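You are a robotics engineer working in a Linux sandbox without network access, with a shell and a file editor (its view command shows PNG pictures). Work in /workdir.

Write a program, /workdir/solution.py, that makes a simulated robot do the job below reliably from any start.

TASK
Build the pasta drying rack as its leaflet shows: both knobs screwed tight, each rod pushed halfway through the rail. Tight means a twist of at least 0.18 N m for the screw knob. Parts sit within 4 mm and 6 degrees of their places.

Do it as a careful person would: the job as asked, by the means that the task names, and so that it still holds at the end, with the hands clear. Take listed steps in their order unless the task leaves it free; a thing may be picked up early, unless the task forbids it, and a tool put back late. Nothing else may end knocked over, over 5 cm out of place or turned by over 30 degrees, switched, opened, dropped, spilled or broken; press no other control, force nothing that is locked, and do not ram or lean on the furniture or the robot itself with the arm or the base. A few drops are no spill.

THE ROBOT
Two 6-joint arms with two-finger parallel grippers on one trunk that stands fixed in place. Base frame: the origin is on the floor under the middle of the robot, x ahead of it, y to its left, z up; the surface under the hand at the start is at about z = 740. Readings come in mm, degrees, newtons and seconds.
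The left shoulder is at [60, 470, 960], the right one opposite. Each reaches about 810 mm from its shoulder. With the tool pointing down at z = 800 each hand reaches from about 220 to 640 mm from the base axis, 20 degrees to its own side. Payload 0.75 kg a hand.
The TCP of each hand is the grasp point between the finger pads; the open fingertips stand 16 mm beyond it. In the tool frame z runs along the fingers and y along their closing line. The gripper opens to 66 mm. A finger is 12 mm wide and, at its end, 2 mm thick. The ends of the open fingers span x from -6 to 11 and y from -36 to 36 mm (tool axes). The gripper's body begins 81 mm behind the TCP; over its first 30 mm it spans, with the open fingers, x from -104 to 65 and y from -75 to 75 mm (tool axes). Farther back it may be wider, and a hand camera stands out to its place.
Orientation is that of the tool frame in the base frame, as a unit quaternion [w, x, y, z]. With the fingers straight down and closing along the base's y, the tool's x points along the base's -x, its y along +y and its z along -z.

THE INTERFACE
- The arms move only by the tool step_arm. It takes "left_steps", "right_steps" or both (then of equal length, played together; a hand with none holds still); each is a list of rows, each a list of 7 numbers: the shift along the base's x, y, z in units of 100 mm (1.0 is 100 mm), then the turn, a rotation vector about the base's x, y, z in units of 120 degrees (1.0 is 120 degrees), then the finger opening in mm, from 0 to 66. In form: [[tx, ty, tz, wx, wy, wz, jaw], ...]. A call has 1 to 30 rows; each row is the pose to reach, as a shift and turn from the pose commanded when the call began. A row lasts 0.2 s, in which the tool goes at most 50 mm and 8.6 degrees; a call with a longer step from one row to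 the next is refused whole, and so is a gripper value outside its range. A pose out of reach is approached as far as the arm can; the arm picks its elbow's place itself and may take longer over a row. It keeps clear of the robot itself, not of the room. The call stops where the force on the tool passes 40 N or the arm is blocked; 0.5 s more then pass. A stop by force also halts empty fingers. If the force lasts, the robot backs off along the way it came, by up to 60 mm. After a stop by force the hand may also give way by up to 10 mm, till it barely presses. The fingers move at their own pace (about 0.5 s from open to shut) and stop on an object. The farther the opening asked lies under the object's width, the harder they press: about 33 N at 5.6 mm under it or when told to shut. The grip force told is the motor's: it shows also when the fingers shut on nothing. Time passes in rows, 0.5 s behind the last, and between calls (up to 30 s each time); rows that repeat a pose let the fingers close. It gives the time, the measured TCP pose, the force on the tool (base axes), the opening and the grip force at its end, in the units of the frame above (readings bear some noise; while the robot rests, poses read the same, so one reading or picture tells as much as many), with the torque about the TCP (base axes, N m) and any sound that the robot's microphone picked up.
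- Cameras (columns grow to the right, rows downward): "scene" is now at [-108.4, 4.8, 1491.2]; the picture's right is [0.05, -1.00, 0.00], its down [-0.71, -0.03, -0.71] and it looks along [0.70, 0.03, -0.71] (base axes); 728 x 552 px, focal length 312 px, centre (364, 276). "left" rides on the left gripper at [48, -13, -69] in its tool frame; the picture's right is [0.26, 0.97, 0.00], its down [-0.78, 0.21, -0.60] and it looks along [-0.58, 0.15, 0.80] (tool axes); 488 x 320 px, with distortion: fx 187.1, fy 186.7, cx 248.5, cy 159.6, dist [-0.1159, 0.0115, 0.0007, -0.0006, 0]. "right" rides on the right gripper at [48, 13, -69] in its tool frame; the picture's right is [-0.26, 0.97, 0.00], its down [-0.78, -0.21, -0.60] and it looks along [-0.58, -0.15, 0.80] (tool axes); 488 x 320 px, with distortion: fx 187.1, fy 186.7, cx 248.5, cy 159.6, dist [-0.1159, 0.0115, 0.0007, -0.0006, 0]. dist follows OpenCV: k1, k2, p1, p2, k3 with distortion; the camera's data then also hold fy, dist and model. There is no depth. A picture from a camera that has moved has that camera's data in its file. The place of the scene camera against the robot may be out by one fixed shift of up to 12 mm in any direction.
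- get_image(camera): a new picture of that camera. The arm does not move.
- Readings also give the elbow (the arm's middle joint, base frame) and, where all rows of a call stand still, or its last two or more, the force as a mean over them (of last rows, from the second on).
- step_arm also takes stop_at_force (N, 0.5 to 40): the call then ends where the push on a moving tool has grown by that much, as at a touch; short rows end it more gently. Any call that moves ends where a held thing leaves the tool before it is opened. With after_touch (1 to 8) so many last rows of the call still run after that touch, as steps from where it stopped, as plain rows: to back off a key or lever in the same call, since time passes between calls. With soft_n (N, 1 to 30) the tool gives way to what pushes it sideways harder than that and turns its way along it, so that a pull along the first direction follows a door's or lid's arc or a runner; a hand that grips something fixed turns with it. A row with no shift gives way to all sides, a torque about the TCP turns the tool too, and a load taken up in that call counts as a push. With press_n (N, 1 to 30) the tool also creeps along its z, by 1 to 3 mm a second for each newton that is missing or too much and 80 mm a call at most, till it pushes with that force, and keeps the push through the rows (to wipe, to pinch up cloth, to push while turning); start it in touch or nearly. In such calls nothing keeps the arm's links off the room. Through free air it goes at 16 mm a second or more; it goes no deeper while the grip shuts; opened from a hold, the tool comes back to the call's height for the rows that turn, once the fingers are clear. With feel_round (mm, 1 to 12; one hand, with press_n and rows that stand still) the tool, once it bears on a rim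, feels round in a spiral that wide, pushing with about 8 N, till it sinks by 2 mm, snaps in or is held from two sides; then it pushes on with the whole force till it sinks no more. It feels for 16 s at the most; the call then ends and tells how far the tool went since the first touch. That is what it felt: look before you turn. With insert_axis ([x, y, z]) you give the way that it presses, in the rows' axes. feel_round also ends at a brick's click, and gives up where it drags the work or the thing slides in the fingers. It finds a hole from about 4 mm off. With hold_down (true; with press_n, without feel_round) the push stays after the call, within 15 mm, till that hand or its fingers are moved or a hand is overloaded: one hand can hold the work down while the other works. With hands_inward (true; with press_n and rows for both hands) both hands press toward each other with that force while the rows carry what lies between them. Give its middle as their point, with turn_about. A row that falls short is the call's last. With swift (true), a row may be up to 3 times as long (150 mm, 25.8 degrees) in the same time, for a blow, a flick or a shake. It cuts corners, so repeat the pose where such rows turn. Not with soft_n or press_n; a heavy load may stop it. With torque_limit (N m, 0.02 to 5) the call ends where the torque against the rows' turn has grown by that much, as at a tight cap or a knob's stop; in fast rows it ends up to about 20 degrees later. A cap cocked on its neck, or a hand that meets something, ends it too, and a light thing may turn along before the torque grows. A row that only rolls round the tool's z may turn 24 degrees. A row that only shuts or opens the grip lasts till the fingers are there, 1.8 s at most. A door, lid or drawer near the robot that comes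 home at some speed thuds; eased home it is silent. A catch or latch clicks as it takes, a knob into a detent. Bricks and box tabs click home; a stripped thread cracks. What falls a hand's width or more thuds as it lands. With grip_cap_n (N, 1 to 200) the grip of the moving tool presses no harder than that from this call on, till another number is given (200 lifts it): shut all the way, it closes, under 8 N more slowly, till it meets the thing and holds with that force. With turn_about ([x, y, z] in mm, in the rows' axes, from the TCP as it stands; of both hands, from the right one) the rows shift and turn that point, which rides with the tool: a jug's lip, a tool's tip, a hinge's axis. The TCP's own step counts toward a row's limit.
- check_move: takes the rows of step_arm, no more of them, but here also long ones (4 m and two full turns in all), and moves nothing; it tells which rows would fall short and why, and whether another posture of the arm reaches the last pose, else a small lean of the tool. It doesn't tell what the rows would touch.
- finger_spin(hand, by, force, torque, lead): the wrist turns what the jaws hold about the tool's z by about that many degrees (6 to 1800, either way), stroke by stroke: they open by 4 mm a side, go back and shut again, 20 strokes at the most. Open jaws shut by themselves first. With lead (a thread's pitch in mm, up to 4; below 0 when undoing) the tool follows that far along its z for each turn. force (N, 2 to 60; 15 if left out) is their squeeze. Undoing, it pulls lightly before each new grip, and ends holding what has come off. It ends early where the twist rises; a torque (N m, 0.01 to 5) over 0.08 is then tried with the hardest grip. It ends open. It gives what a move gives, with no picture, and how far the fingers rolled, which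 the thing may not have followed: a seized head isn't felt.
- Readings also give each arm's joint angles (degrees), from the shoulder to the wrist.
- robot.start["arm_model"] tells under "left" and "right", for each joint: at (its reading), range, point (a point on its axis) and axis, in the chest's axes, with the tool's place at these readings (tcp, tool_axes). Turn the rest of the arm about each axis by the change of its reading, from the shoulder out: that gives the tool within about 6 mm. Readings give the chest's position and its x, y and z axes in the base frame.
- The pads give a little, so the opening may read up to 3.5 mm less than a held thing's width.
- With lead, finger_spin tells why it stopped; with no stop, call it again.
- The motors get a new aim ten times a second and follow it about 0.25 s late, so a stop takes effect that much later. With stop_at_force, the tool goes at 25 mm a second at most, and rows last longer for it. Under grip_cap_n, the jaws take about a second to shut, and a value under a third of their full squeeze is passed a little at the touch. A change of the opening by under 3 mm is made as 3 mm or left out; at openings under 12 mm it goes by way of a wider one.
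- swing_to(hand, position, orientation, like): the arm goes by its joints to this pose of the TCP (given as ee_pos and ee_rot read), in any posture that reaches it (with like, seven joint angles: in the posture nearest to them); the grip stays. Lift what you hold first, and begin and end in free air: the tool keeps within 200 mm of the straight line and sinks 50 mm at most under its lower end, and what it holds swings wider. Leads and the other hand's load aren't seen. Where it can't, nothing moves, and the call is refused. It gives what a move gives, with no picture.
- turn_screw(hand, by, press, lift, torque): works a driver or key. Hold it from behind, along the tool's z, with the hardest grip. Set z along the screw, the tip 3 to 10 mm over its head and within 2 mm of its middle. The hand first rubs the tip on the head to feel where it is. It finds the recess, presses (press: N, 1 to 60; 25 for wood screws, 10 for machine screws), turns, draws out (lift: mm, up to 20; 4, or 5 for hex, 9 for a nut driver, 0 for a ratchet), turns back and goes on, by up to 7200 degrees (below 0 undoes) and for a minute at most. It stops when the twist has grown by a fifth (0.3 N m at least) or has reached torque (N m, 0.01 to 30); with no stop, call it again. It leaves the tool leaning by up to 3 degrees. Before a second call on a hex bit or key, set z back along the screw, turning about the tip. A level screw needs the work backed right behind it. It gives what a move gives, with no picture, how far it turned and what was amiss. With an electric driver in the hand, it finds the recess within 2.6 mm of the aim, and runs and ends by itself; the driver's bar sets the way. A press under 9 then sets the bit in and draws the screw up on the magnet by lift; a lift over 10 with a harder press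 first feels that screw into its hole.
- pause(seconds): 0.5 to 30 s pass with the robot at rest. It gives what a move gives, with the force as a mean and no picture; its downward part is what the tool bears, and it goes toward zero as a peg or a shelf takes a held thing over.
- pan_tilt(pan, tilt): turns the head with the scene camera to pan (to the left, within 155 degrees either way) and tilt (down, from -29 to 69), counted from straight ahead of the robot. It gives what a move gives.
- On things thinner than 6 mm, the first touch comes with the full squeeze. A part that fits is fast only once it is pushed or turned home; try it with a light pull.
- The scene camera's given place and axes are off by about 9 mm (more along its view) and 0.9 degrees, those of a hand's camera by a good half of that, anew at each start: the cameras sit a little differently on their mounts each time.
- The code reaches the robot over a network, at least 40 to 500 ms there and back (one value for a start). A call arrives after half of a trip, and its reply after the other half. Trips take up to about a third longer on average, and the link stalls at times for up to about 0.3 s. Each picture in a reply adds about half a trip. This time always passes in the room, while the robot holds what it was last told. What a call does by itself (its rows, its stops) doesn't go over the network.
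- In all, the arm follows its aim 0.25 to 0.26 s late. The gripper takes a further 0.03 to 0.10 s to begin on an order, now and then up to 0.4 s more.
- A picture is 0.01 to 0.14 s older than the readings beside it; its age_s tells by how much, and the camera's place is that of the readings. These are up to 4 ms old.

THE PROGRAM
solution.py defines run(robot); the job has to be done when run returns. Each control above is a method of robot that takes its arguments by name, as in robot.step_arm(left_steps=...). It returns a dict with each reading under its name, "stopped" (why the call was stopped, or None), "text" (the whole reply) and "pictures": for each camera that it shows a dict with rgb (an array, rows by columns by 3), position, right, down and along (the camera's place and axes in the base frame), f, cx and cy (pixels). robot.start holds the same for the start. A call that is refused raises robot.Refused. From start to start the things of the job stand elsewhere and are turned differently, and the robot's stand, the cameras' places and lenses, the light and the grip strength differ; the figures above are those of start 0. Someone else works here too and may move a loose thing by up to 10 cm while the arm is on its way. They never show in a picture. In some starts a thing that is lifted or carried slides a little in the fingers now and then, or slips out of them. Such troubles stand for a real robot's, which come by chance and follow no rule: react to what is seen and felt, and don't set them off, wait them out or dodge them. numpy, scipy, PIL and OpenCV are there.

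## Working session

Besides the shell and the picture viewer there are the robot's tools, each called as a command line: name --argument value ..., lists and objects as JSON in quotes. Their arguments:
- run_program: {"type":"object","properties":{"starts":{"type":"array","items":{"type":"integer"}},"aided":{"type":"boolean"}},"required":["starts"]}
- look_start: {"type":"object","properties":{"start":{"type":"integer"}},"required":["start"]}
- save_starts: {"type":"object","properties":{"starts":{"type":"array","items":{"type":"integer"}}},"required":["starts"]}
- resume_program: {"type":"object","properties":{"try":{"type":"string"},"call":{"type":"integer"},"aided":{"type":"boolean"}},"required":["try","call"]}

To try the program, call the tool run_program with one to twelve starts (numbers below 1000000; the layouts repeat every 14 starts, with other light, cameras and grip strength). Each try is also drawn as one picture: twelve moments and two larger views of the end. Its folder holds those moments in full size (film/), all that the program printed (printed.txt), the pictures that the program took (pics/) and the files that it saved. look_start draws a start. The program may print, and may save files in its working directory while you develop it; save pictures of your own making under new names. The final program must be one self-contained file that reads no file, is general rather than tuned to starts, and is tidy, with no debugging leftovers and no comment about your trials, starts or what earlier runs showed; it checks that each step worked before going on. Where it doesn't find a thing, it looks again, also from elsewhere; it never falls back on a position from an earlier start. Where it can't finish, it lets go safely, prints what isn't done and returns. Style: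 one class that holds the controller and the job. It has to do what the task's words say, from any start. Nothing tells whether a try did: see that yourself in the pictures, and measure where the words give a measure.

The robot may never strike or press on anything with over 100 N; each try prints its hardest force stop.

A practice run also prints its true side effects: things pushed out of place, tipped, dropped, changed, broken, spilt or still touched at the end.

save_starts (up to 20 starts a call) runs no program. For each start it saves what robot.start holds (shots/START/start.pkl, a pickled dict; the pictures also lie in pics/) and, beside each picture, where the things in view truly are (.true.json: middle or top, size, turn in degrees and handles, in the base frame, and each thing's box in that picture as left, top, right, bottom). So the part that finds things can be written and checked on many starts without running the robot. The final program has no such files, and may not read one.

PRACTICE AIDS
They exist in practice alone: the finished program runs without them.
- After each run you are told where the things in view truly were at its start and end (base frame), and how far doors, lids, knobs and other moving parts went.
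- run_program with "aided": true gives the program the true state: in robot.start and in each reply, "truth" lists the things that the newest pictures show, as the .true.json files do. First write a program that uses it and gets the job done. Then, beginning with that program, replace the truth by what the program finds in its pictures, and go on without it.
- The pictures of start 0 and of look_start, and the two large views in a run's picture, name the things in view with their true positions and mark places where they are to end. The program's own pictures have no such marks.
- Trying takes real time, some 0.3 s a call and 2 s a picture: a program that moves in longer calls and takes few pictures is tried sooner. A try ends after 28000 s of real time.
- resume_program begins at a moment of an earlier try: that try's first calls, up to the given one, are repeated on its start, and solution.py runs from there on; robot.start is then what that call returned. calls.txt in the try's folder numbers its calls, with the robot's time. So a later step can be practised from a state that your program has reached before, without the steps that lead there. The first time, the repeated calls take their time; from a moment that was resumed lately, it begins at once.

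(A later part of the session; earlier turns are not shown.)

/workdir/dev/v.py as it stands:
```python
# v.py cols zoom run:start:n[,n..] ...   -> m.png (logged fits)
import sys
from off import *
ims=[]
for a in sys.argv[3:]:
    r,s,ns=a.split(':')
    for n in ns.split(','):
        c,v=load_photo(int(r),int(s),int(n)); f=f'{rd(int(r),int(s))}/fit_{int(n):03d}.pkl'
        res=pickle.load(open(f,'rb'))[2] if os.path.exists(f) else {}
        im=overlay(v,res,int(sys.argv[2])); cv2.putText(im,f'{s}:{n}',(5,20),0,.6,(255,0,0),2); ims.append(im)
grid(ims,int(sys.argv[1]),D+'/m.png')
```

```bash
cd /workdir; cat dev/off.py; grep -n "FORCED\|CHECKPOINT\|look .*knob" runs/037_start161/log.txt | cut -c1-200 | sed -n 1,90p
```

```text
# offline helpers
import pickle, json, glob, time, os
D=os.path.dirname(os.path.abspath(__file__))
exec(''.join(open(f).read() for f in sorted(glob.glob(D+'/../src/[a-z]_*.py'))))
np.set_printoptions(suppress=True,linewidth=220,precision=2)
class Fake:
    def __init__(s,start): s.start=start
    def get_image(s,camera): return {'pictures':{camera:s.pic}}
def start_of(s): return pickle.load(open(f'{D}/../shots/{s}/start.pkl','rb'))
KIND={'slate base':'base','square post':'post','drilled rail':'rail','screw knob':'knob','drying rod':'rod'}
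def truth_parts(things):
    out=[]
    for t in things:
        k=KIND.get(t['name'])
        if not k: continue
        c=t['centre']; z={'rail':752,'rod':758}.get(k,740)
        out.append((k,pose([c[0],c[1],z],[0,0,t['yaw']+(90 if k=='rod' else 0)])))
    return out
def truth_of(s): return truth_parts(json.load(open(f'{D}/../shots/{s%14}/pics/000_scene.true.json'))['things'])
def overlay(view,res,z=2,balls=False):
    im=np.clip(view.image*200,0,255).astype(np.uint8); im=cv2.resize(im,None,fx=z,fy=z,interpolation=cv2.INTER_CUBIC)
    for f in res.values():
        if not f.shown: continue
        for uv,g,b in zip(f.uv,f.good,getattr(f,'bad',~f.good)): cv2.circle(im,tuple(int(v) for v in (uv+.5)*z),1,((0,255,0) if getattr(f,'seen',1) else (0,200,255)) if g else (255,0,0) if b else (255,255,0),-1)
    if balls:
        P=carry(inv(view.T),view.balls[:,:3])
        for p,r in zip(P,view.balls[:,3]):
            if p[2]<=r*.5: continue
            u=unit(p); a=unit(np.cross(u,[0,1,0.01])); b=np.cross(u,a); d=np.linalg.norm(p)
            if d<=r: continue
            t=np.linspace(0,2*np.pi,40)[:,None]; c=u*np.sqrt(d*d-r*r)+r*(np.cos(t)*a+np.sin(t)*b)
            ok=c[:,2]>.3*np.linalg.norm(c,axis=1)
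            if ok.sum()>2: cv2.polylines(im,[((project(view.lens,c[ok])+.5)*z).astype(np.int32)],False,(0,150,255),1)
    return im
def grid(ims,cols,path):
    from PIL import Image
    h=max(i.shape[0] for i in ims);w=max(i.shape[1] for i in ims)
    W=np.zeros((h*((len(ims)+cols-1)//cols),w*cols,3),np.uint8)
    for k,i in enumerate(ims): W[k//cols*h:k//cols*h+i.shape[0],k%cols*w:k%cols*w+i.shape[1]]=i
    Image.fromarray(W).save(path)
def world(s):
    c=PastaRack(Fake(start_of(s)))
    for h in HANDS: c.q[h]=HOME.copy()
    cnt={}
    for k,T in truth_of(s):
        cnt[k]=cnt.get(k,0)+1; c.add(f'{k} {cnt[k]}',None,T,[.5]*6,k)
    c.place_rest()
    return c
def load_state(path):
    c=PastaRack.__new__(PastaRack); c.__dict__.update(pickle.load(open(path,'rb'))); return c
def rd(run,s): return f'{D}/../runs/{run:03d}_start{s}'
def load_photo(run,s,n):
    """controller state just before the photo, and the view"""
    p=pickle.load(open(f'{rd(run,s)}/ph_{n:03d}.pkl','rb')); c=PastaRack.__new__(PastaRack); c.__dict__.update(pickle.loads(p['state']))
    c.robot=Fake(None); pic=dict(p['pic']); pic['rgb']=cv2.imdecode(pic['rgb'],1); c.robot.pic=pic
    if p['camera'] in HANDS:
        if not hasattr(c.lens[p['camera']],'mount'): c.lens[p['camera']].mount=inv(tool_pose(p['camera'],c.q[p['camera']]))@camera_pose(pic)
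    v=c.photo(p['camera']); v.camera=p['camera']; v.truth=p['truth']; v.rgb=pic['rgb']; return c,v
def photos(run,s): return sorted(int(f.split('ph_')[1][:-4]) for f in glob.glob(rd(run,s)+'/ph_*.pkl'))
def scatter(series,title,w=320,h=300):
    im=np.full((h,w,3),255,np.uint8); xs=np.concatenate([s[0] for s in series]); ys=np.concatenate([s[1] for s in series])
    (x0,x1),(y0,y1)=np.percentile(xs,[0,100])+[-1e-6,1e-6],np.percentile(ys,[0.5,99.5])+[-1e-6,1e-6]
    fx=lambda x:int(35+(x-x0)/(x1-x0)*(w-45)); fy=lambda y:int(h-20-(y-y0)/(y1-y0)*(h-45))
    for lo,hi,ax in ((x0,x1,0),(y0,y1,1)):
        st=min(s for s in (.01,.02,.05,.1,.2,.5,1,2,5,10,20,50,100,200,1e9) if (hi-lo)/s<7)
        for t in np.arange(np.ceil(lo/st)*st,hi,st):
            if ax: cv2.line(im,(35,fy(t)),(w,fy(t)),(210,)*3); cv2.putText(im,f'{t:.3g}' if abs(t)>1e-9 else '0',(0,fy(t)+4),0,.38,(0,0,0))
            else: cv2.line(im,(fx(t),20),(fx(t),h-20),(210,)*3); cv2.putText(im,f'{t:.3g}' if abs(t)>1e-9 else '0',(fx(t)-10,h-5),0,.38,(0,0,0))
    for x,y,c in series:
        for a,b in zip(x,y): cv2.circle(im,(fx(a),fy(b)),2,c,-1)
    cv2.putText(im,title,(60,14),0,.45,(0,0,0)); return im
def scan_views(run,st,first=0):
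    """state at the end of the overview that starts after call `first`, and its views"""
    V=[]; started=False
    for n in photos(run,st):
        if n<=first: continue
        c,v=load_photo(run,st,n); f=f'{rd(run,st)}/fit_{n:03d}.pkl'
        if v.camera=='scene' and not started: started=True; continue
        if not started: continue
        v.fits=c.track(v,c.parts(),{}); v.n=n
        if pickle.load(open(f,'rb'))[2]: V.append(v)
        if v.camera=='scene': return c,V
def err_to_truth(c,st,kind,T):
    tr=truth_of(st); shift=c.where('base 1')[:2,3]-tr[0][1][:2,3]
    return min(np.linalg.norm(t[:2,3]+shift-T[:2,3]) for k,t in tr if k==kind)
2:== CHECKPOINT scan  call 7 t=8.6
28: #28 look left dcam [-0.2 -3.  -0.7 -0.7  0.1 -0.1] base1:138/170 rod1:89/96(1.6mm,0.3d) rod2:95/96(2.5mm,0.2d) rod3:94/96(2.2mm,0.3d) rod4:94/96(2.4mm,0.2d) rod5:88/100(1.2mm,0.5d) rod6:95/98(1.5m
30: #30 look left dcam [-1.1  0.5  0.7  0.   0.   0.1] base1:173/186(1.2mm,0.1d) rod1:67/94(1.2mm,0.1d) rod2:59/95(1.2mm,0.1d) rod3:56/95(1.5mm,0.0d) rod4:56/96(1.3mm,0.0d) rod5:57/61(1.4mm,0.1d) rod6
32: #33 look left dcam [-3.5  1.9  0.1  0.1  0.1 -0.3] base1:135/147 rod1:88/96(1.1mm,0.2d) rod2:88/96(1.2mm,0.2d) rod3:82/94(1.5mm,0.2d) rod4:65/96(2.0mm,0.2d) rod5:58/96(2.0mm,0.2d) rod6:68/96(2.6mm
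35: #37 look right dcam [-0.5 -5.8 -7.5 -0.4  0.4  0.1] base1:207/208(2.0mm,0.1d) rod1:35/43(1.8mm,0.1d) rod2:21/41(1.8mm,0.1d) rod3:23/38(1.8mm,0.1d) rod4:21/36(1.8mm,0.1d) rod6:18/20(1.7mm,0.1d) rai
37: #39 look right dcam [-0.4  0.2 -0.3  0.1  0.   0.2] base1:143/146 rod1:69/99 rod2:67/100 rod3:62/95 rod4:27/48 rail1:104/108 post1:64/64 knob1:51/63 knob2:49/60
39: #42 look right dcam [-1.9 -1.3 -0.1 -0.1  0.   0.1] base1:143/153 rod1:26/33 rail1:76/79 post1:106/106 post2:100/105 knob1:55/63 knob2:11/11 rod7:13/13
45: #45 look left dcam [-0.6 -0.2 -0.   0.   0.  -0. ] knob1:43/50
47: #47 look left dcam [-0.2 -0.2 -0.   0.  -0.   0. ] knob1:45/53
52: #53 look left dcam [ 0.4  0.3  0.5  0.  -0.1 -0. ] knob1:29/45(1.0mm,0.6d)
54:FORCED DROP knob 1 71.98914971702774 [ 532.8  235.9  784.6   82.6   18.6 -101.3]
55:== CHECKPOINT recover  call 57 t=141.9
59:== CHECKPOINT scan  call 65 t=153.3
63: #69 look left dcam [-0.2  1.9 -0.5  0.2  0.2  0.3] base1:206/208 rod1:85/100 rod2:100/101 rod3:100/100 rod4:100/100 rod5:98/100 rod6:99/99 rail1:111/116 post1:61/62 post2:105/106 knob2:48/61 rod7:
65: #71 look left dcam [ 0.1 -0.4  0.8 -0.1 -0.1 -0. ] base1:136/150 rod1:96/96 rod2:94/96 rod3:94/96 rod4:93/96 rod5:92/96 rod6:91/96 rail1:62/62 post2:106/106 knob2:17/17 rod7:92/96
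71: #77 look right dcam [-0.3 -0.7 -0.1  0.   0.   0. ] base1:154/156 rod1:12/17 rail1:134/134 post1:105/106 post2:88/106 knob2:30/42
73: #79 look right dcam [ 0.1 -0.  -0.2 -0.1  0.1 -0. ] base1:180/189 rod1:31/47 rod2:14/14 rod3:13/13 rod4:13/13 rod6:12/12 rail1:152/152 post1:53/53 knob2:29/34 rod7:51/51
77: #83 look scene dcam [ 0.2  0.1  0.1  0.  -0.   0. ] base1:169/170 rod1:100/100 rod2:100/100 rod3:98/100 rod4:99/100 rod5:98/100 rod6:98/100 rail1:124/124 post1:105/106 post2:104/107 knob2:52/60 ro
81: #85 look left dcam [-2.   0.4  1.7 -0.  -0.   0.2] base1:136/152(1.8mm,0.1d) rod1:76/84(2.1mm,0.1d) rod2:84/90(2.2mm,0.1d) rod3:89/100(2.2mm,0.1d) rod4:64/81(2.2mm,0.1d) rod5:28/38(2.3mm,0.2d) rod
83: #88 look left dcam [ 0.6 -0.4 -0.1  0.  -0.   0. ] base1:111/112 rod1:48/48 rod2:43/43 rod3:38/38 rod4:34/34 rod5:19/22 rod6:28/28 rail1:119/120 post1:41/41 knob1:40/76 knob2:45/58 rod7:19/19
90: #94 look left dcam [-0.1  0.2  0.6 -0.   0.1  0.1] base1:152/154 rod1:94/101 rod2:98/100 rod3:92/99 rod4:86/99 rod5:85/99 rod6:90/96 rail1:143/146 post1:86/86 post2:107/107 knob2:57/66 rod7:42/100
92: #96 look left dcam [-0.1  0.5  0.3  0.1 -0.1 -0. ] base1:163/164 rod1:88/96 rod2:96/96 rod3:93/96 rod4:92/96 rod5:79/96 rod6:85/96 post1:64/64 post2:61/61 knob2:48/56 rod7:75/96
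94: #99 look left dcam [-0.5  0.2 -0.9  0.   0.1 -0. ] base1:155/158 rod1:68/96 rod2:65/95 rod3:63/94 rod4:90/95 rod5:62/68 rod6:86/90 rail1:76/78 post1:73/73 post2:106/106 knob2:52/59 rod7:47/49
98: #103 look right dcam [-0.4 -1.2 -0.2 -0.2  0.1  0. ] base1:158/159 rod1:63/85 rod2:72/73 rod3:69/74 rod4:64/68 rod6:45/47 rail1:65/66 post1:105/106 post2:48/48 knob2:14/14 rod7:27/27
100: #105 look right dcam [ 1.2 -0.5  0.2 -0.1 -0.1 -0. ] base1:122/123 rod1:95/98 rod2:96/99 rod3:90/98 rod4:82/85 rod6:47/48 rail1:139/141 post1:106/107 knob2:12/12
102: #107 look right dcam [ 1.   0.2  0.2  0.  -0.1 -0. ] base1:207/208 rod1:25/36 rod2:27/33 rod3:13/31 rod4:13/31 rod6:7/31w6! rail1:124/124 post1:57/57 post2:39/40 knob2:28/39 rod7:7/15!
104: #109 look scene dcam [ 0.  -0.1  0.  -0.  -0.   0. ] base1:169/170 rod1:99/100 rod2:99/100 rod3:98/100 rod4:97/100 rod5:98/100 rod6:97/99 rail1:124/124 post1:105/106 post2:104/107 knob2:52/60 rod
136: #131 look left dcam [-0.2 -3.4 -2.8  0.1 -0.1  0.1] base1:173/185(3.7mm,0.1d) rod1:72/95(4.2mm,0.1d) rod2:61/62(4.1mm,0.1d) rod3:74/96(4.4mm,0.3d) rod4:69/96(4.4mm,0.2d) rod5:77/95(4.7mm,0.2d) ro
138: #133 look left dcam [-2.2  0.8  0.3  0.1  0.2  0.1] base1:122/132 rod1:46/49 rod3:13/13 post2:12/15(2.2mm,1.3d) knob2:22/64w17!
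140: #135 look left dcam [ 0.7  0.  -0.1 -0.  -0.1  0.1] base1:188/192 rod1:81/95 rod2:35/39 rod3:75/96 rod4:50/78 rod5:59/65 rod6:45/53 rail1:107/110 post1:86/91(0.5mm,1.5d) knob1:50/64 knob2:35/61 r
143: #139 look right dcam [-2.9 -3.9 -7.3 -0.2  0.1  0.2] base1:146/149 rod1:30/34 rod3:11/12 rod4:14/14 rod5:13/13 rod6:12/12 rail1:100/104 post1:61/61 post2:82/82 knob1:52/64 knob2:25/66w12!
145: #142 look right dcam [-1.3 -3.5 -2.5 -0.1 -0.7 -0.4] base1:146/155 rod1:36/47 rail1:107/107(1.8mm,0.2d) post1:105/107(1.5mm,0.5d) knob2:8/47w23!
147: #145 look right dcam [-0.4 -0.1 -0.2 -0.2 -0.   0.1] base1:172/174 rod1:31/34 rod2:22/23 rail1:103/103 post1:104/107 post2:46/55(1.5mm,0.5d) knob1:27/33
153:== CHECKPOINT relocate knob 2 call 146 t=395.2
155: #148 look left dcam [ 0.1 -0.4 -0.3 -0.1  0.  -0. ] post2:78/78 knob2:32/62!
157:== CHECKPOINT recover  call 148 t=407.6
159:== CHECKPOINT scan  call 153 t=416.2
163: #157 look left dcam [ 0.1 -0.1 -0.4  0.1  0.  -0.1] base1:195/200 rod1:66/94 rod2:68/96 rod3:78/96 rod4:79/96 rod5:65/96 rod6:61/96 rail1:102/113 post1:78/86 post2:99/100 knob1:55/63 rod7:17/68!
165: #159 look left dcam [-0.4 -1.7  0.1 -0.2  0.1  0.1] base1:171/178 rod1:91/100 rod2:54/54 rod3:92/96 rod4:97/100 rod5:93/96 rod6:90/93 rail1:84/85 post1:77/80 post2:105/107 knob1:57/66 rod7:4/42!
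167: #161 look left dcam [ 0.3 -0.2  0.5 -0.  -0.1 -0. ] base1:188/199 rod1:98/101 rod2:97/99 rod3:100/100 rod4:94/100 rod5:99/99 rod6:97/99 rail1:44/45 post1:70/70 post2:102/107 knob1:50/61 rod7:63/9
171: #165 look right dcam [ 2.4  0.5 -0.9  0.1 -0.2 -0.2] base1:216/217(1.0mm,0.0d) rod1:57/67 rod2:15/41w7 rod3:66/67 rod4:60/69 rod5:59/67 rod6:44/68 rail1:114/116(1.2mm,0.0d) post1:81/81(1.1mm,0.1d
175: #169 look right dcam [ 1.1  0.8  0.2 -0.  -0.1  0.2] base1:198/201 rod1:46/91 rod2:12/14 rod3:24/56 rod4:16/16 rod5:13/15 rod6:12/14 rail1:132/132 post1:106/106 post2:45/45 knob1:52/62
177: #172 look scene dcam [ 1.  -0.1  0.2 -0.  -0.1  0. ] base1:169/170 rod1:99/100 rod2:98/100 rod3:99/99 rod4:98/100 rod5:97/100 rod6:99/100 rail1:124/124 post1:105/106 post2:105/107 knob1:51/59 rod
188: #178 look left dcam [-0.3  0.3  0.3  0.1 -0.1 -0. ] base1:144/158 rod1:95/96 rod2:93/96 rod3:95/96 rod4:95/96 rod5:94/96 rod6:94/96 post1:54/54 post2:104/106 knob1:54/56 rod7:32/96!
190: #180 look left dcam [-0.5  0.2 -0.8 -0.1  0.1  0. ] base1:174/189 rod1:48/101 rod2:16/16 rod3:29/63 rod4:22/23 rod5:21/25 rod6:18/20 rail1:55/62 post1:103/107 post2:46/46 knob1:56/65
194: #184 look right dcam [ 0.2  0.9  1.2  0.  -0.1 -0.3] base1:163/165 rod1:61/78 rod3:69/79 rod4:27/78! rod5:27/76 rod6:3/73! rail1:99/102 post1:105/106 post2:106/106 knob1:54/63 rod7:32/41
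196: #186 look right dcam [-0.1 -0.6 -0.3 -0.1  0.1 -0.1] base1:159/160 rod1:96/99 rod2:50/56 rod3:95/99 rod4:92/98 rod5:90/98 rod6:89/98 rail1:116/117 post1:106/107 post2:107/107 knob1:48/59 rod7:13/
198: #188 look right dcam [ 0.3  0.4  0.4 -0.  -0.  -0. ] base1:155/156 rod1:32/41 rod3:22/36 rod4:20/20 rod5:15/17 rail1:112/113 post1:103/107 knob1:33/38
200: #190 look scene dcam [ 0.5 -0.1  0.2 -0.  -0.   0. ] base1:169/170 rod1:98/100 rod2:99/100 rod3:98/99 rod4:98/100 rod5:99/100 rod6:97/100 rail1:124/124 post1:105/106 post2:104/107 knob1:51/59 rod
205: #192 look left dcam [1.4 1.1 1.5 0.1 0.1 0. ] base1:166/171(1.2mm,0.1d) rail1:75/76(1.1mm,0.0d) post2:91/91(1.4mm,0.3d) knob1:16/21(1.2mm,0.2d) knob2:36/73(4.3mm,0.1d)
207: #194 look left dcam [-0.   0.4  1.   0.1 -0.1  0.1] base1:130/130 rail1:67/85 post1:58/64 post2:97/103 knob1:54/65 knob2:36/69(1.6mm,0.7d)
237: #217 look left dcam [ 2.4  0.5  1.2 -0.  -0.2 -0. ] base1:129/132(1.0mm,0.1d) rod1:94/96(1.7mm,0.1d) rod2:95/96(1.4mm,0.5d) rod3:92/94 rod4:96/96(2.4mm,0.4d) rod5:94/96(1.6mm,0.2d) rod6:65/96(2.6
239: #219 look left dcam [-0.2  0.8 -0.8 -0.  -0.2 -0.1] base1:184/184 rod1:37/44 rod2:66/84 rod3:34/46(1.8mm,0.2d) rod4:62/85 rod5:38/54(1.3mm,0.3d) rod6:57/82 rail1:110/114 post2:84/91(0.7mm,2.3d) k
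241: #221 look left dcam [-1.7 -2.  -0.7 -0.3  0.1 -0.1] base1:151/152(1.4mm,0.1d) rod1:41/53 rod2:60/73 rod3:29/45 rod4:48/58 rod5:29/44(1.0mm,0.3d) rod6:21/45 rail1:128/131(2.2mm,0.2d) post2:71/89(1
244: #224 look right dcam [-5.3 -4.6 -5.4 -0.1  0.1  0.1] base1:128/130(1.1mm,0.1d) rod2:38/42(0.9mm,0.1d) rail1:181/181(1.9mm,0.0d) post1:45/48(1.4mm,0.1d) post2:47/99w10(1.9mm,0.1d) knob1:56/67(1.3m
248: #228 look right dcam [ 1.   0.3  0.5  0.1 -0.1 -0. ] base1:126/126 rod1:29/39(1.1mm,0.1d) rod2:43/55(1.1mm,0.1d) rod4:33/57(1.0mm,0.1d) rod6:30/53(1.0mm,0.1d) rail1:127/128 post1:90/90(0.9mm,0.3d
255: #233 look left dcam [-0.  -0.9 -1.7 -0.   0.1 -0.1] base1:190/196 rod1:50/51 rod2:69/95 rod3:71/96 rod4:81/94 rod5:68/96 rod6:69/95 rail1:111/114 post2:78/88 knob1:56/65 rod7:84/96
257: #235 look left dcam [-0.6  0.1 -0.2 -0.2  0.2  0.1] base1:114/116 rod1:96/96 rod2:89/90 rod3:94/96 rod4:62/83 rod5:92/96 rod6:88/96 rail1:50/52 post1:103/106 knob1:38/46 rod7:96/96
259: #237 look left dcam [ 0.8 -0.3 -0.7  0.1  0.2 -0.1] base1:165/171(0.9mm,0.0d) rod1:82/84 rod2:65/99(0.9mm,0.0d) rod3:76/81(1.0mm,0.2d) rod4:61/99 rod5:77/81 rod6:82/100 rail1:105/111 post1:106/10
263: #241 look right dcam [-1.  -0.7  0.3 -0.   0.   0.1] base1:155/160 rod1:52/56 rod2:65/98 rod3:22/23 rod4:49/100 rod5:22/25 rod6:30/61 rail1:103/108(1.2mm,0.1d) post1:106/106 post2:95/107(1.1mm,0.
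267: #245 look right dcam [-1.1 -0.3  0.4 -0.   0.1  0.1] base1:141/149 rod1:46/49 rod2:37/48 rod3:14/16 rod4:16/16 rod5:11/15 rod6:16/16 rail1:115/116 post2:4/16! knob1:37/46 rod7:15/16
269: #247 look scene dcam [ 0.1 -0.   0.1 -0.  -0.   0. ] base1:169/170 rod1:95/100 rod2:99/100 rod3:99/100 rod4:98/99 rod5:99/100 rod6:99/100 rail1:124/124 post1:106/107 post2:90/106 knob1:52/63 rod7
272: #249 look left dcam [-0.3 -0.5  0.7 -0.1 -0.   0. ] base1:139/142 rod2:42/60 rod4:42/65 rod5:27/36 rod6:28/52 rail1:125/125 post1:107/107 knob1:33/43 knob2:31/65 rod7:31/43
274: #251 look left dcam [ 1.   0.3  0.4 -0.   0.   0. ] base1:158/163 rod2:91/97 rod4:100/101 rod6:74/101 rail1:92/92 post2:87/98 knob1:53/65 knob2:35/66(1.0mm,0.0d) rod7:62/70
280: #254 look left dcam [ 1.1  1.2  0.7 -0.1  0.   0. ] rail1:49/49(1.5mm,0.0d) post2:3/20!(1.4mm,0.0d) knob1:42/55(1.3mm,11.1d)
282: #256 look left dcam [0.2 0.3 0.3 0.  0.  0. ] rail1:29/30 post2:2/24! knob1:43/60
287: #262 look left dcam [ 0.2  0.1  0.2  0.  -0.   0. ] rail1:44/46 post2:16/50! knob1:31/51(1.1mm,1.3d)
289:FORCED DROP knob 1 83.94308980523812 [ 523.   265.8  798.8   51.    99.3 -122.6]
290:== CHECKPOINT recover  call 266 t=716.7
294:== CHECKPOINT scan  call 274 t=728.1
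340: #314 look left dcam [-0.2 -0.7 -0.2 -0.  -0.1 -0.1] base1:103/105 rod2:88/101 rod4:66/78 rail1:109/112 post2:78/90 knob1:33/63(2.2mm,5.8d)
342: #317 look left dcam [-0.1 -0.6  0.2 -0.   0.   0. ] base1:180/183 rod1:15/15 rod2:48/60 rod3:15/18 rod4:34/50 rod5:16/21 rod6:28/37 rail1:15/15 knob1:26/52w13! rod7:19/24
375: #341 look left dcam [ 1.  -4.3  0.9 -0.9  0.3 -0.3] base1:153/161(2.6mm,0.1d) rod1:88/96(2.4mm,0.9d) rod2:87/96(0.9mm,0.2d) rod3:87/92(1.4mm,0.1d) rod4:89/92(1.2mm,0.1d) rod5:83/89(1.3mm,0.2d) ro
377: #343 look left dcam [-0.1 -0.9  0.2 -0.4  0.1  0.2] base1:153/155(2.8mm,0.1d) rod1:86/95(2.5mm,0.2d) rod2:66/96(2.4mm,0.2d) rod3:69/73(2.5mm,0.1d) rod4:67/76(2.4mm,0.1d) rod5:49/58(2.2mm,0.1d) ro
379: #345 look left dcam [ 0.7  0.1 -1.7  0.1 -0.  -0. ] base1:177/195 rod1:87/96 rod2:77/96 rod3:73/79 rod4:50/67 rod5:45/54 rod6:56/66 rail1:60/62 post1:100/100 post2:32/32 knob1:47/70 rod7:92/96(1.
382: #348 look right dcam [ -4.9  -3.8 -11.8  -0.2  -0.2  -0.3] base1:147/164 rod1:37/59 rail1:124/124 post1:19/19 post2:98/100(0.9mm,1.9d) knob1:28/72 rod7:45/46
384: #350 look right dcam [-1.1 -1.4  0.2 -0.   0.1  0. ] base1:173/181 rod1:37/44 rail1:149/149(1.2mm,0.1d) post1:29/29(1.2mm,0.0d) post2:65/67(1.1mm,1.3d) knob1:29/72 rod7:49/49
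393: #358 look left dcam [-0.9  3.   4.   0.2 -0.3  0. ] base1:153/157(4.5mm,0.3d) rod1:62/95(5.2mm,0.2d) rod2:53/89(5.3mm,0.3d) rod3:16/20(5.5mm,0.3d) rod4:45/68(5.4mm,0.3d) rod5:49/51(5.4mm,0.3d) ro
395: #360 look left dcam [-0.1 -0.   0.5  0.1 -0.   0.1] base1:143/171 rod1:96/96 rod2:95/96 rod3:93/96 rod4:96/96 rod5:94/96 rod6:92/96 post1:105/107 post2:37/37 knob1:30/59w15! rod7:93/96
397: #362 look left dcam [ 0.3  0.3  0.7 -0.1 -0.1 -0.1] base1:181/197w6 rod1:94/99 rod2:96/101 rod3:50/93 rod4:87/100 rod5:84/99 rod6:75/101 rail1:163/164 post2:62/62 knob1:25/60w21! rod7:45/71
403: #368 look right dcam [-0.6 -1.9 -0.1 -0.   0.2  0.1] base1:138/146 rod1:40/68(1.0mm,0.0d) rod2:16/18(1.0mm,0.0d) rod3:12/15(1.1mm,0.0d) rod4:15/16(1.1mm,0.0d) rod5:8/16!(1.0mm,0.0d) rod6:10/15!(1
405: #370 look right dcam [-1.7  0.9  0.2 -0.   0.2  0. ] base1:199/201 rod1:40/96 rod2:16/80! rod3:13/13 rod4:15/55! rod5:13/15 rod6:14/14 rail1:159/159 post1:20/20 post2:96/99 knob1:15/19 rod7:51/51
407: #372 look scene dcam [ 0.4  0.1  0.2  0.  -0.   0. ] base1:169/170 rod1:99/100 rod2:101/101 rod3:99/100 rod4:98/100 rod5:98/100 rod6:96/100 rail1:124/124 post1:105/107 post2:105/106 knob1:34/61w1
414:== CHECKPOINT relocate knob 1 call 372 t=1014.1
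416: #374 look left dcam [ 0.4 -0.  -0.1 -0.1  0.1 -0.1] rail1:18/21 knob1:19/64w14!
418:== CHECKPOINT recover  call 374 t=1033.4
420:== CHECKPOINT scan  call 379 t=1041.2
443: #399 look left dcam [-1.   0.3  0.7  0.2  0.   0. ] base1:100/101 rod1:51/57 rod2:49/65 rail1:45/49 post1:84/87 post2:22/22 knob1:39/73(1.3mm,11.3d) knob2:33/72(2.4mm,2.9d)
445: #401 look left dcam [-0.1  0.3  0.1 -0.   0.1 -0.1] base1:143/157 rail1:52/53 post1:52/52 post2:19/23 knob1:31/74 knob2:21/67w19!
447: #403 look left dcam [ 0.1  0.1  0.5  0.1 -0.  -0. ] base1:123/125 rail1:49/53 post1:104/106 knob1:15/70! knob2:14/76w10!
```

```bash
cd /workdir/dev; python3 v.py 2 2 37:161:148,374,399,401
```

```text
(no output)
```

View /workdir/dev/m.png

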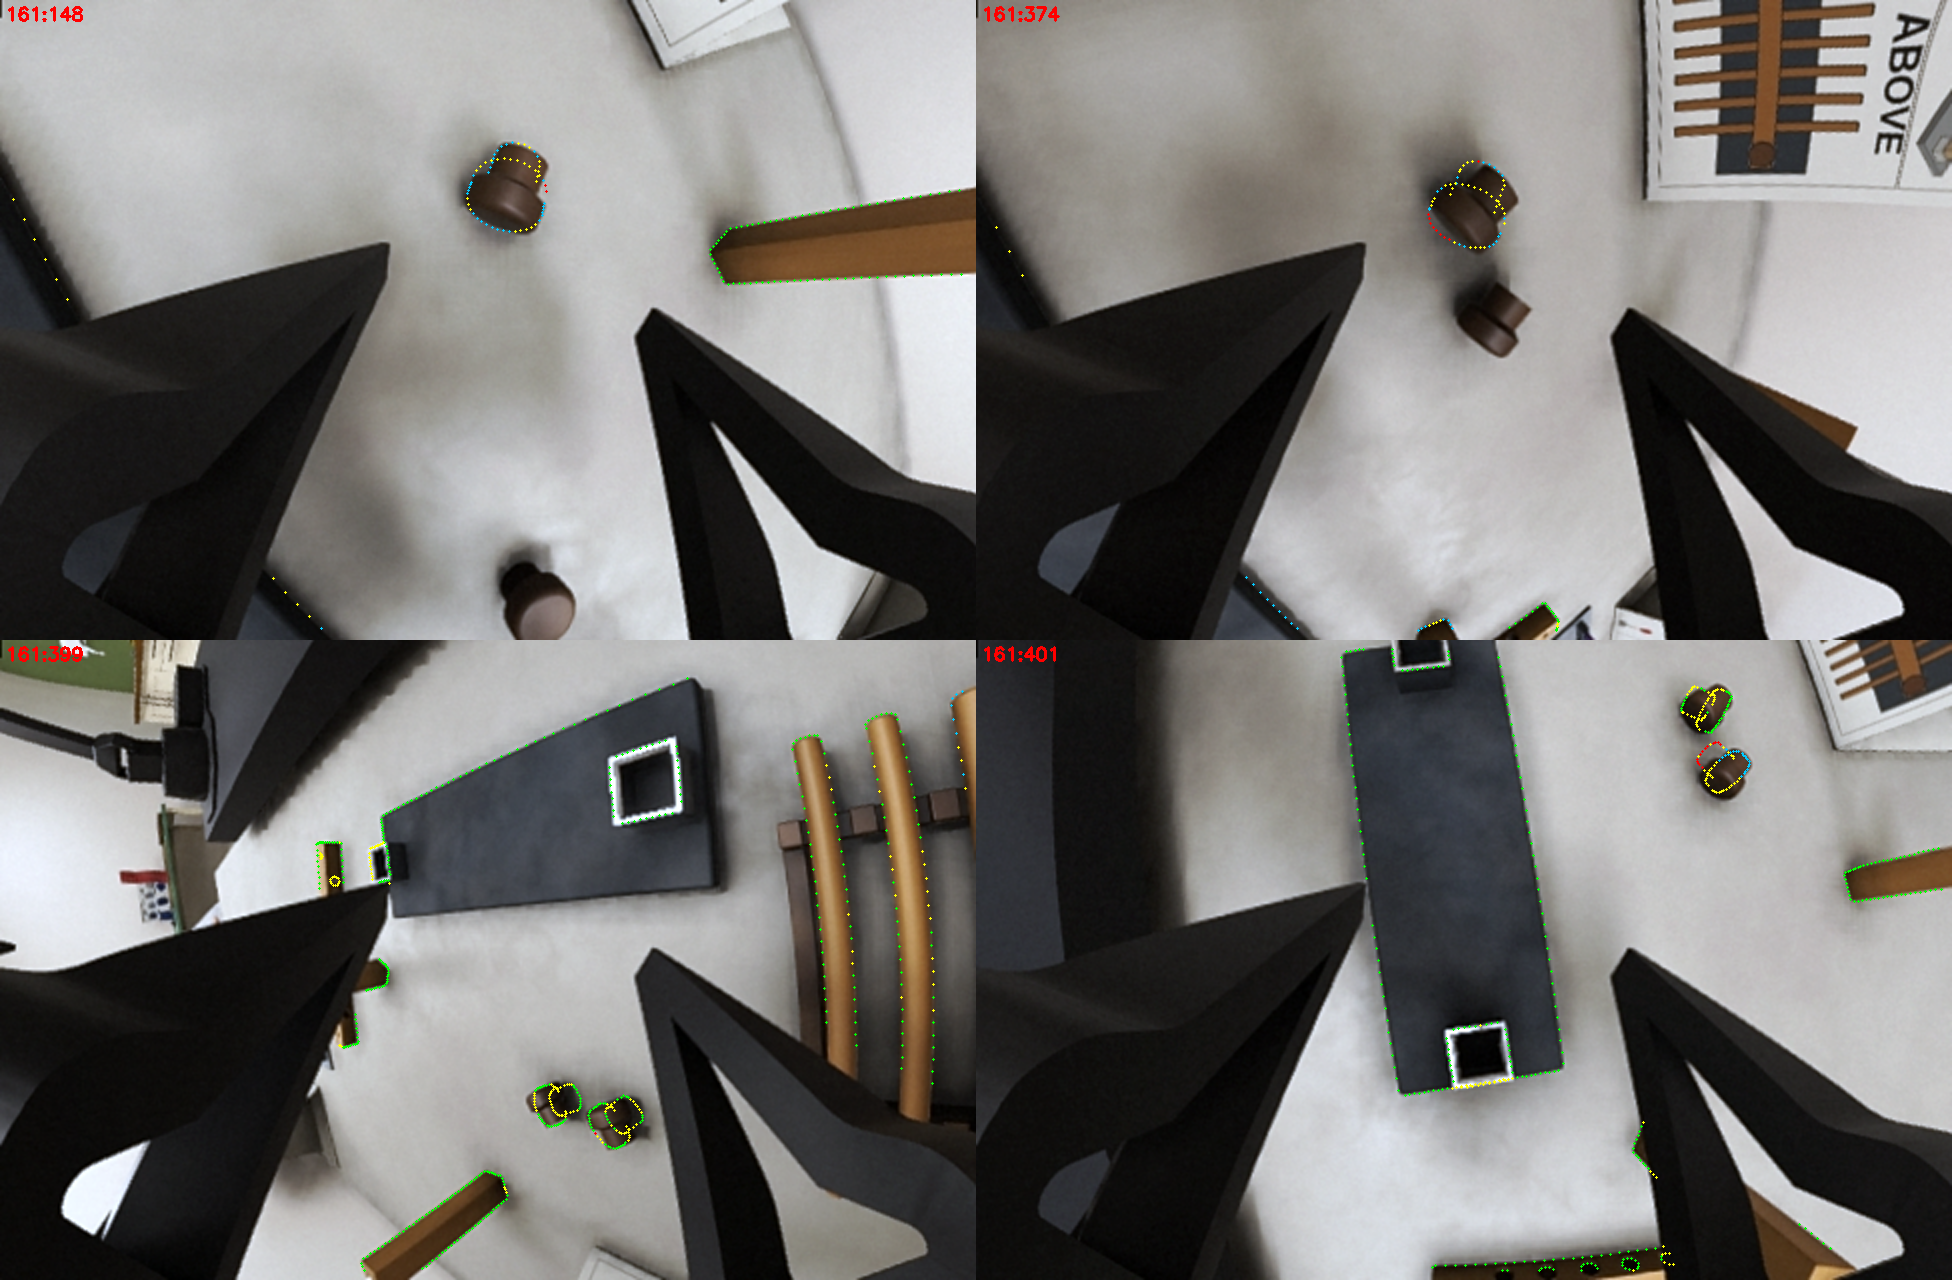

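```bash
cd /workdir/dev; for s in 161 163 164 166 168 170; do echo == $s; grep -n "FORCED\|CHECKPOINT\|STATE\|SETBACK\|NO PLAN" ../runs/037_start$s/log.txt | cut -d: -f2- | cut -c1-90 | tr '\n' '|' | sed 's/== CHECKPOINT //g' | cut -c1-1500; echo; tail -14 ../runs/037_start$s/log.txt | grep knob; done; cat ro.py
```

```text
== 161
scan  call 7 t=8.6|FORCED DROP knob 1 71.98914971702774 [ 532.8  235.9  784.6   82.6   18.6 -101.3]|recover  call 57 t=141.9|scan  call 65 t=153.3|STATE {'knob 1': np.float64(1.0), 'knob 2': np.float64(0.34)}|relocate knob 2 call 146 t=395.2|SETBACK the knob 2 is not where it was|recover  call 148 t=407.6|scan  call 153 t=416.2|STATE {'knob 1': np.float64(1.0)}|FORCED DROP knob 1 83.94308980523812 [ 523.   265.8  798.8   51.    99.3 -122.6]|recover  call 266 t=716.7|scan  call 274 t=728.1|STATE {'knob 1': np.float64(0.34)}|relocate knob 1 call 372 t=1014.1|SETBACK the knob 1 is not where it was|recover  call 374 t=1033.4|scan  call 379 t=1041.2|STATE {}|end call 481 t=1303.4|

== 163
scan  call 5 t=7.2|SETBACK the knob 1 is not where it was|recover  call 41 t=124.1|scan  call 49 t=134.7|FORCED DROP knob 1 76.44420771523656 [295.6 -68.3 786.7  18.6  80.1 -68.9]|recover  call 88 t=221.5|scan  call 96 t=233.5|STATE {'knob 1': np.float64(1.0)}|FORCED DROP knob 1 83.30689649269212 [298.  -93.5 789.3  61.3  61.7  50.4]|recover  call 206 t=546.6|scan  call 214 t=557.2|STATE {'knob 1': np.float64(0.34)}|relocate knob 1 call 320 t=866.2|STATE {'knob 1': np.float64(1.0)}|end call 339 t=899.1|

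STATE {'knob 1': np.float64(1.0)}
knob 1 [315.7   8.  740.    0.   -0.  153.9]
== 164
scan  call 5 t=7.9|FORCED DROP knob 2 78.58105321579541 [ 289.9 -111.9  785.9   64.7   44.8   11. ]|recover  call 54 t=133.8|scan  call 62 t=146.6|STATE {'knob 1': np.float64(1.0)}|FORCED DROP knob 1 70.77570811862773 [385.3 166.3 798.   36.7 -62.1  35.9]|recover  call 182 t=491.5|scan  call 190 t=505.2|STATE {'knob 1': np.float64(-1.0)}|relocate knob 1 call 295 t=788.4|NO PLAN|end call 295 t=788.4|

knob 1 [ 397.2  243.4  768.  -180.     0.3    0. ]
== 166
scan  call 5 t=7.2|FORCED DROP knob 2 76.61163123170292 [ 362.7 -228.6  797.4   66.    39.7  -12.2]|recover  call 54 t=141.2|scan  call 62 t=152.8|STATE {'knob 1': np.float64(1.0), 'knob 2': np.float64(1.0)}|SETBACK the knob 2 is not where it was|recover  call 116 t=286.1|scan  call 125 t=300.9|FORCED DROP knob 1 76.72471674034233 [ 500.2 -383.5  793.7  -75.2   67.1  124. ]|recover  call 221 t=553.5|scan  call 229 t=565.2|STATE {'knob 1': np.float64(-1.0)}|relocate knob 1 call 329 t=847.5|NO PLAN|end call 329 t=847.5|

knob 1 [ 317.1 -171.9  768.  -180.     2.7   -0. ]
== 168
scan  call 5 t=7.8|FORCED DROP knob 2 79.92179709800342 [ 314.9 -124.9  799.4  -35.4  100.1 -124.8]|recover  call 58 t=160.7|scan  call 66 t=174.3|STATE {'knob 1': np.float64(1.0), 'knob 2': np.float64(0.34)}|relocate knob 2 call 171 t=491.0|STATE {'knob 1': np.float64(1.0), 'knob 2': np.float64(1.0)}|FORCED DROP knob 2 50.45426237184224 [ 324.7 -110.4  786.9  -57.1   19.5  111.8]|recover  call 204 t=548.0|scan  call 214 t=562.6|STATE {'knob 1': np.float64(1.0), 'knob 2': np.float64(-1.0)}|relocate knob 2 call 239 t=632.6|NO PLAN|FORCED DROP knob 1 83.90743627368857 [488.3 237.  795.9  77.  -33.    9. ]|recover  call 253 t=663.3|scan  call 261 t=675.9|STATE {'knob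 1': np.float64(-1.0), 'knob 2': np.float64(-1.0)}|relocate knob 1 call 312 t=821.5|NO PLAN|end call 312 t=821.5|

knob 1 [ 489.2  235.4  768.   125.1 -129.5    0. ]
knob 2 [ 294.2  -92.6  768.1 -180.    -0.6   -0. ]
== 170
scan  call 5 t=7.6|FORCED DROP knob 2 80.27898195614193 [ 429.2 -237.7  790.4  -48.1  -65.1   22.8]|recover  call 54 t=145.3|scan  call 67 t=163.9|STATE {'knob 1': np.float64(1.0)}|FORCED DROP knob 1 77.40355016058494 [337.  127.5 791.1 -51.8  57.5 -14.7]|recover  call 198 t=514.9|scan  call 206 t=525.9|STATE {'knob 1': np.float64(-1.0)}|relocate knob 1 call 308 t=807.3|NO PLAN|end call 308 t=807.3|

knob 1 [ 546.3 -199.3  768.   177.7  -28.8   -0. ]
import sys
from off import *
def test(run,st,lo,hi):
    out=[]
    for n in photos(run,st):
        if n<lo or n>hi: continue
        f=f'{rd(run,st)}/fit_{n:03d}.pkl'
        if not os.path.exists(f): continue
        res=pickle.load(open(f,'rb'))[2]
        if 'rail 1' not in res or res['rail 1'].shown<20: continue
        c,v=load_photo(run,st,n)
        if c.nodes['rail 1'].parent: continue
        c.track(v,c.parts(),{})
        T=c.where('rail 1'); around=c.surroundings('rail 1')
        a,b=(c.fit(v,'rail',P,c.resting(P,1,1),around) for P in (T,T@about(X,90)))
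        h=lambda f:int((f.good&(f.material==HOLE)).sum()) if f.shown else 0
        out.append(f"{n}{v.camera[0]}:{a.score:.0f}/{b.score:.0f}({h(a)}/{h(b)})")
    print(run,st,' '.join(out))
test(30,154,170,190); test(30,154,316,360); test(30,154,0,137)
for s in (148,149,150,151,152,153,155,156,157,158,159): test(30,s,0,42)
```

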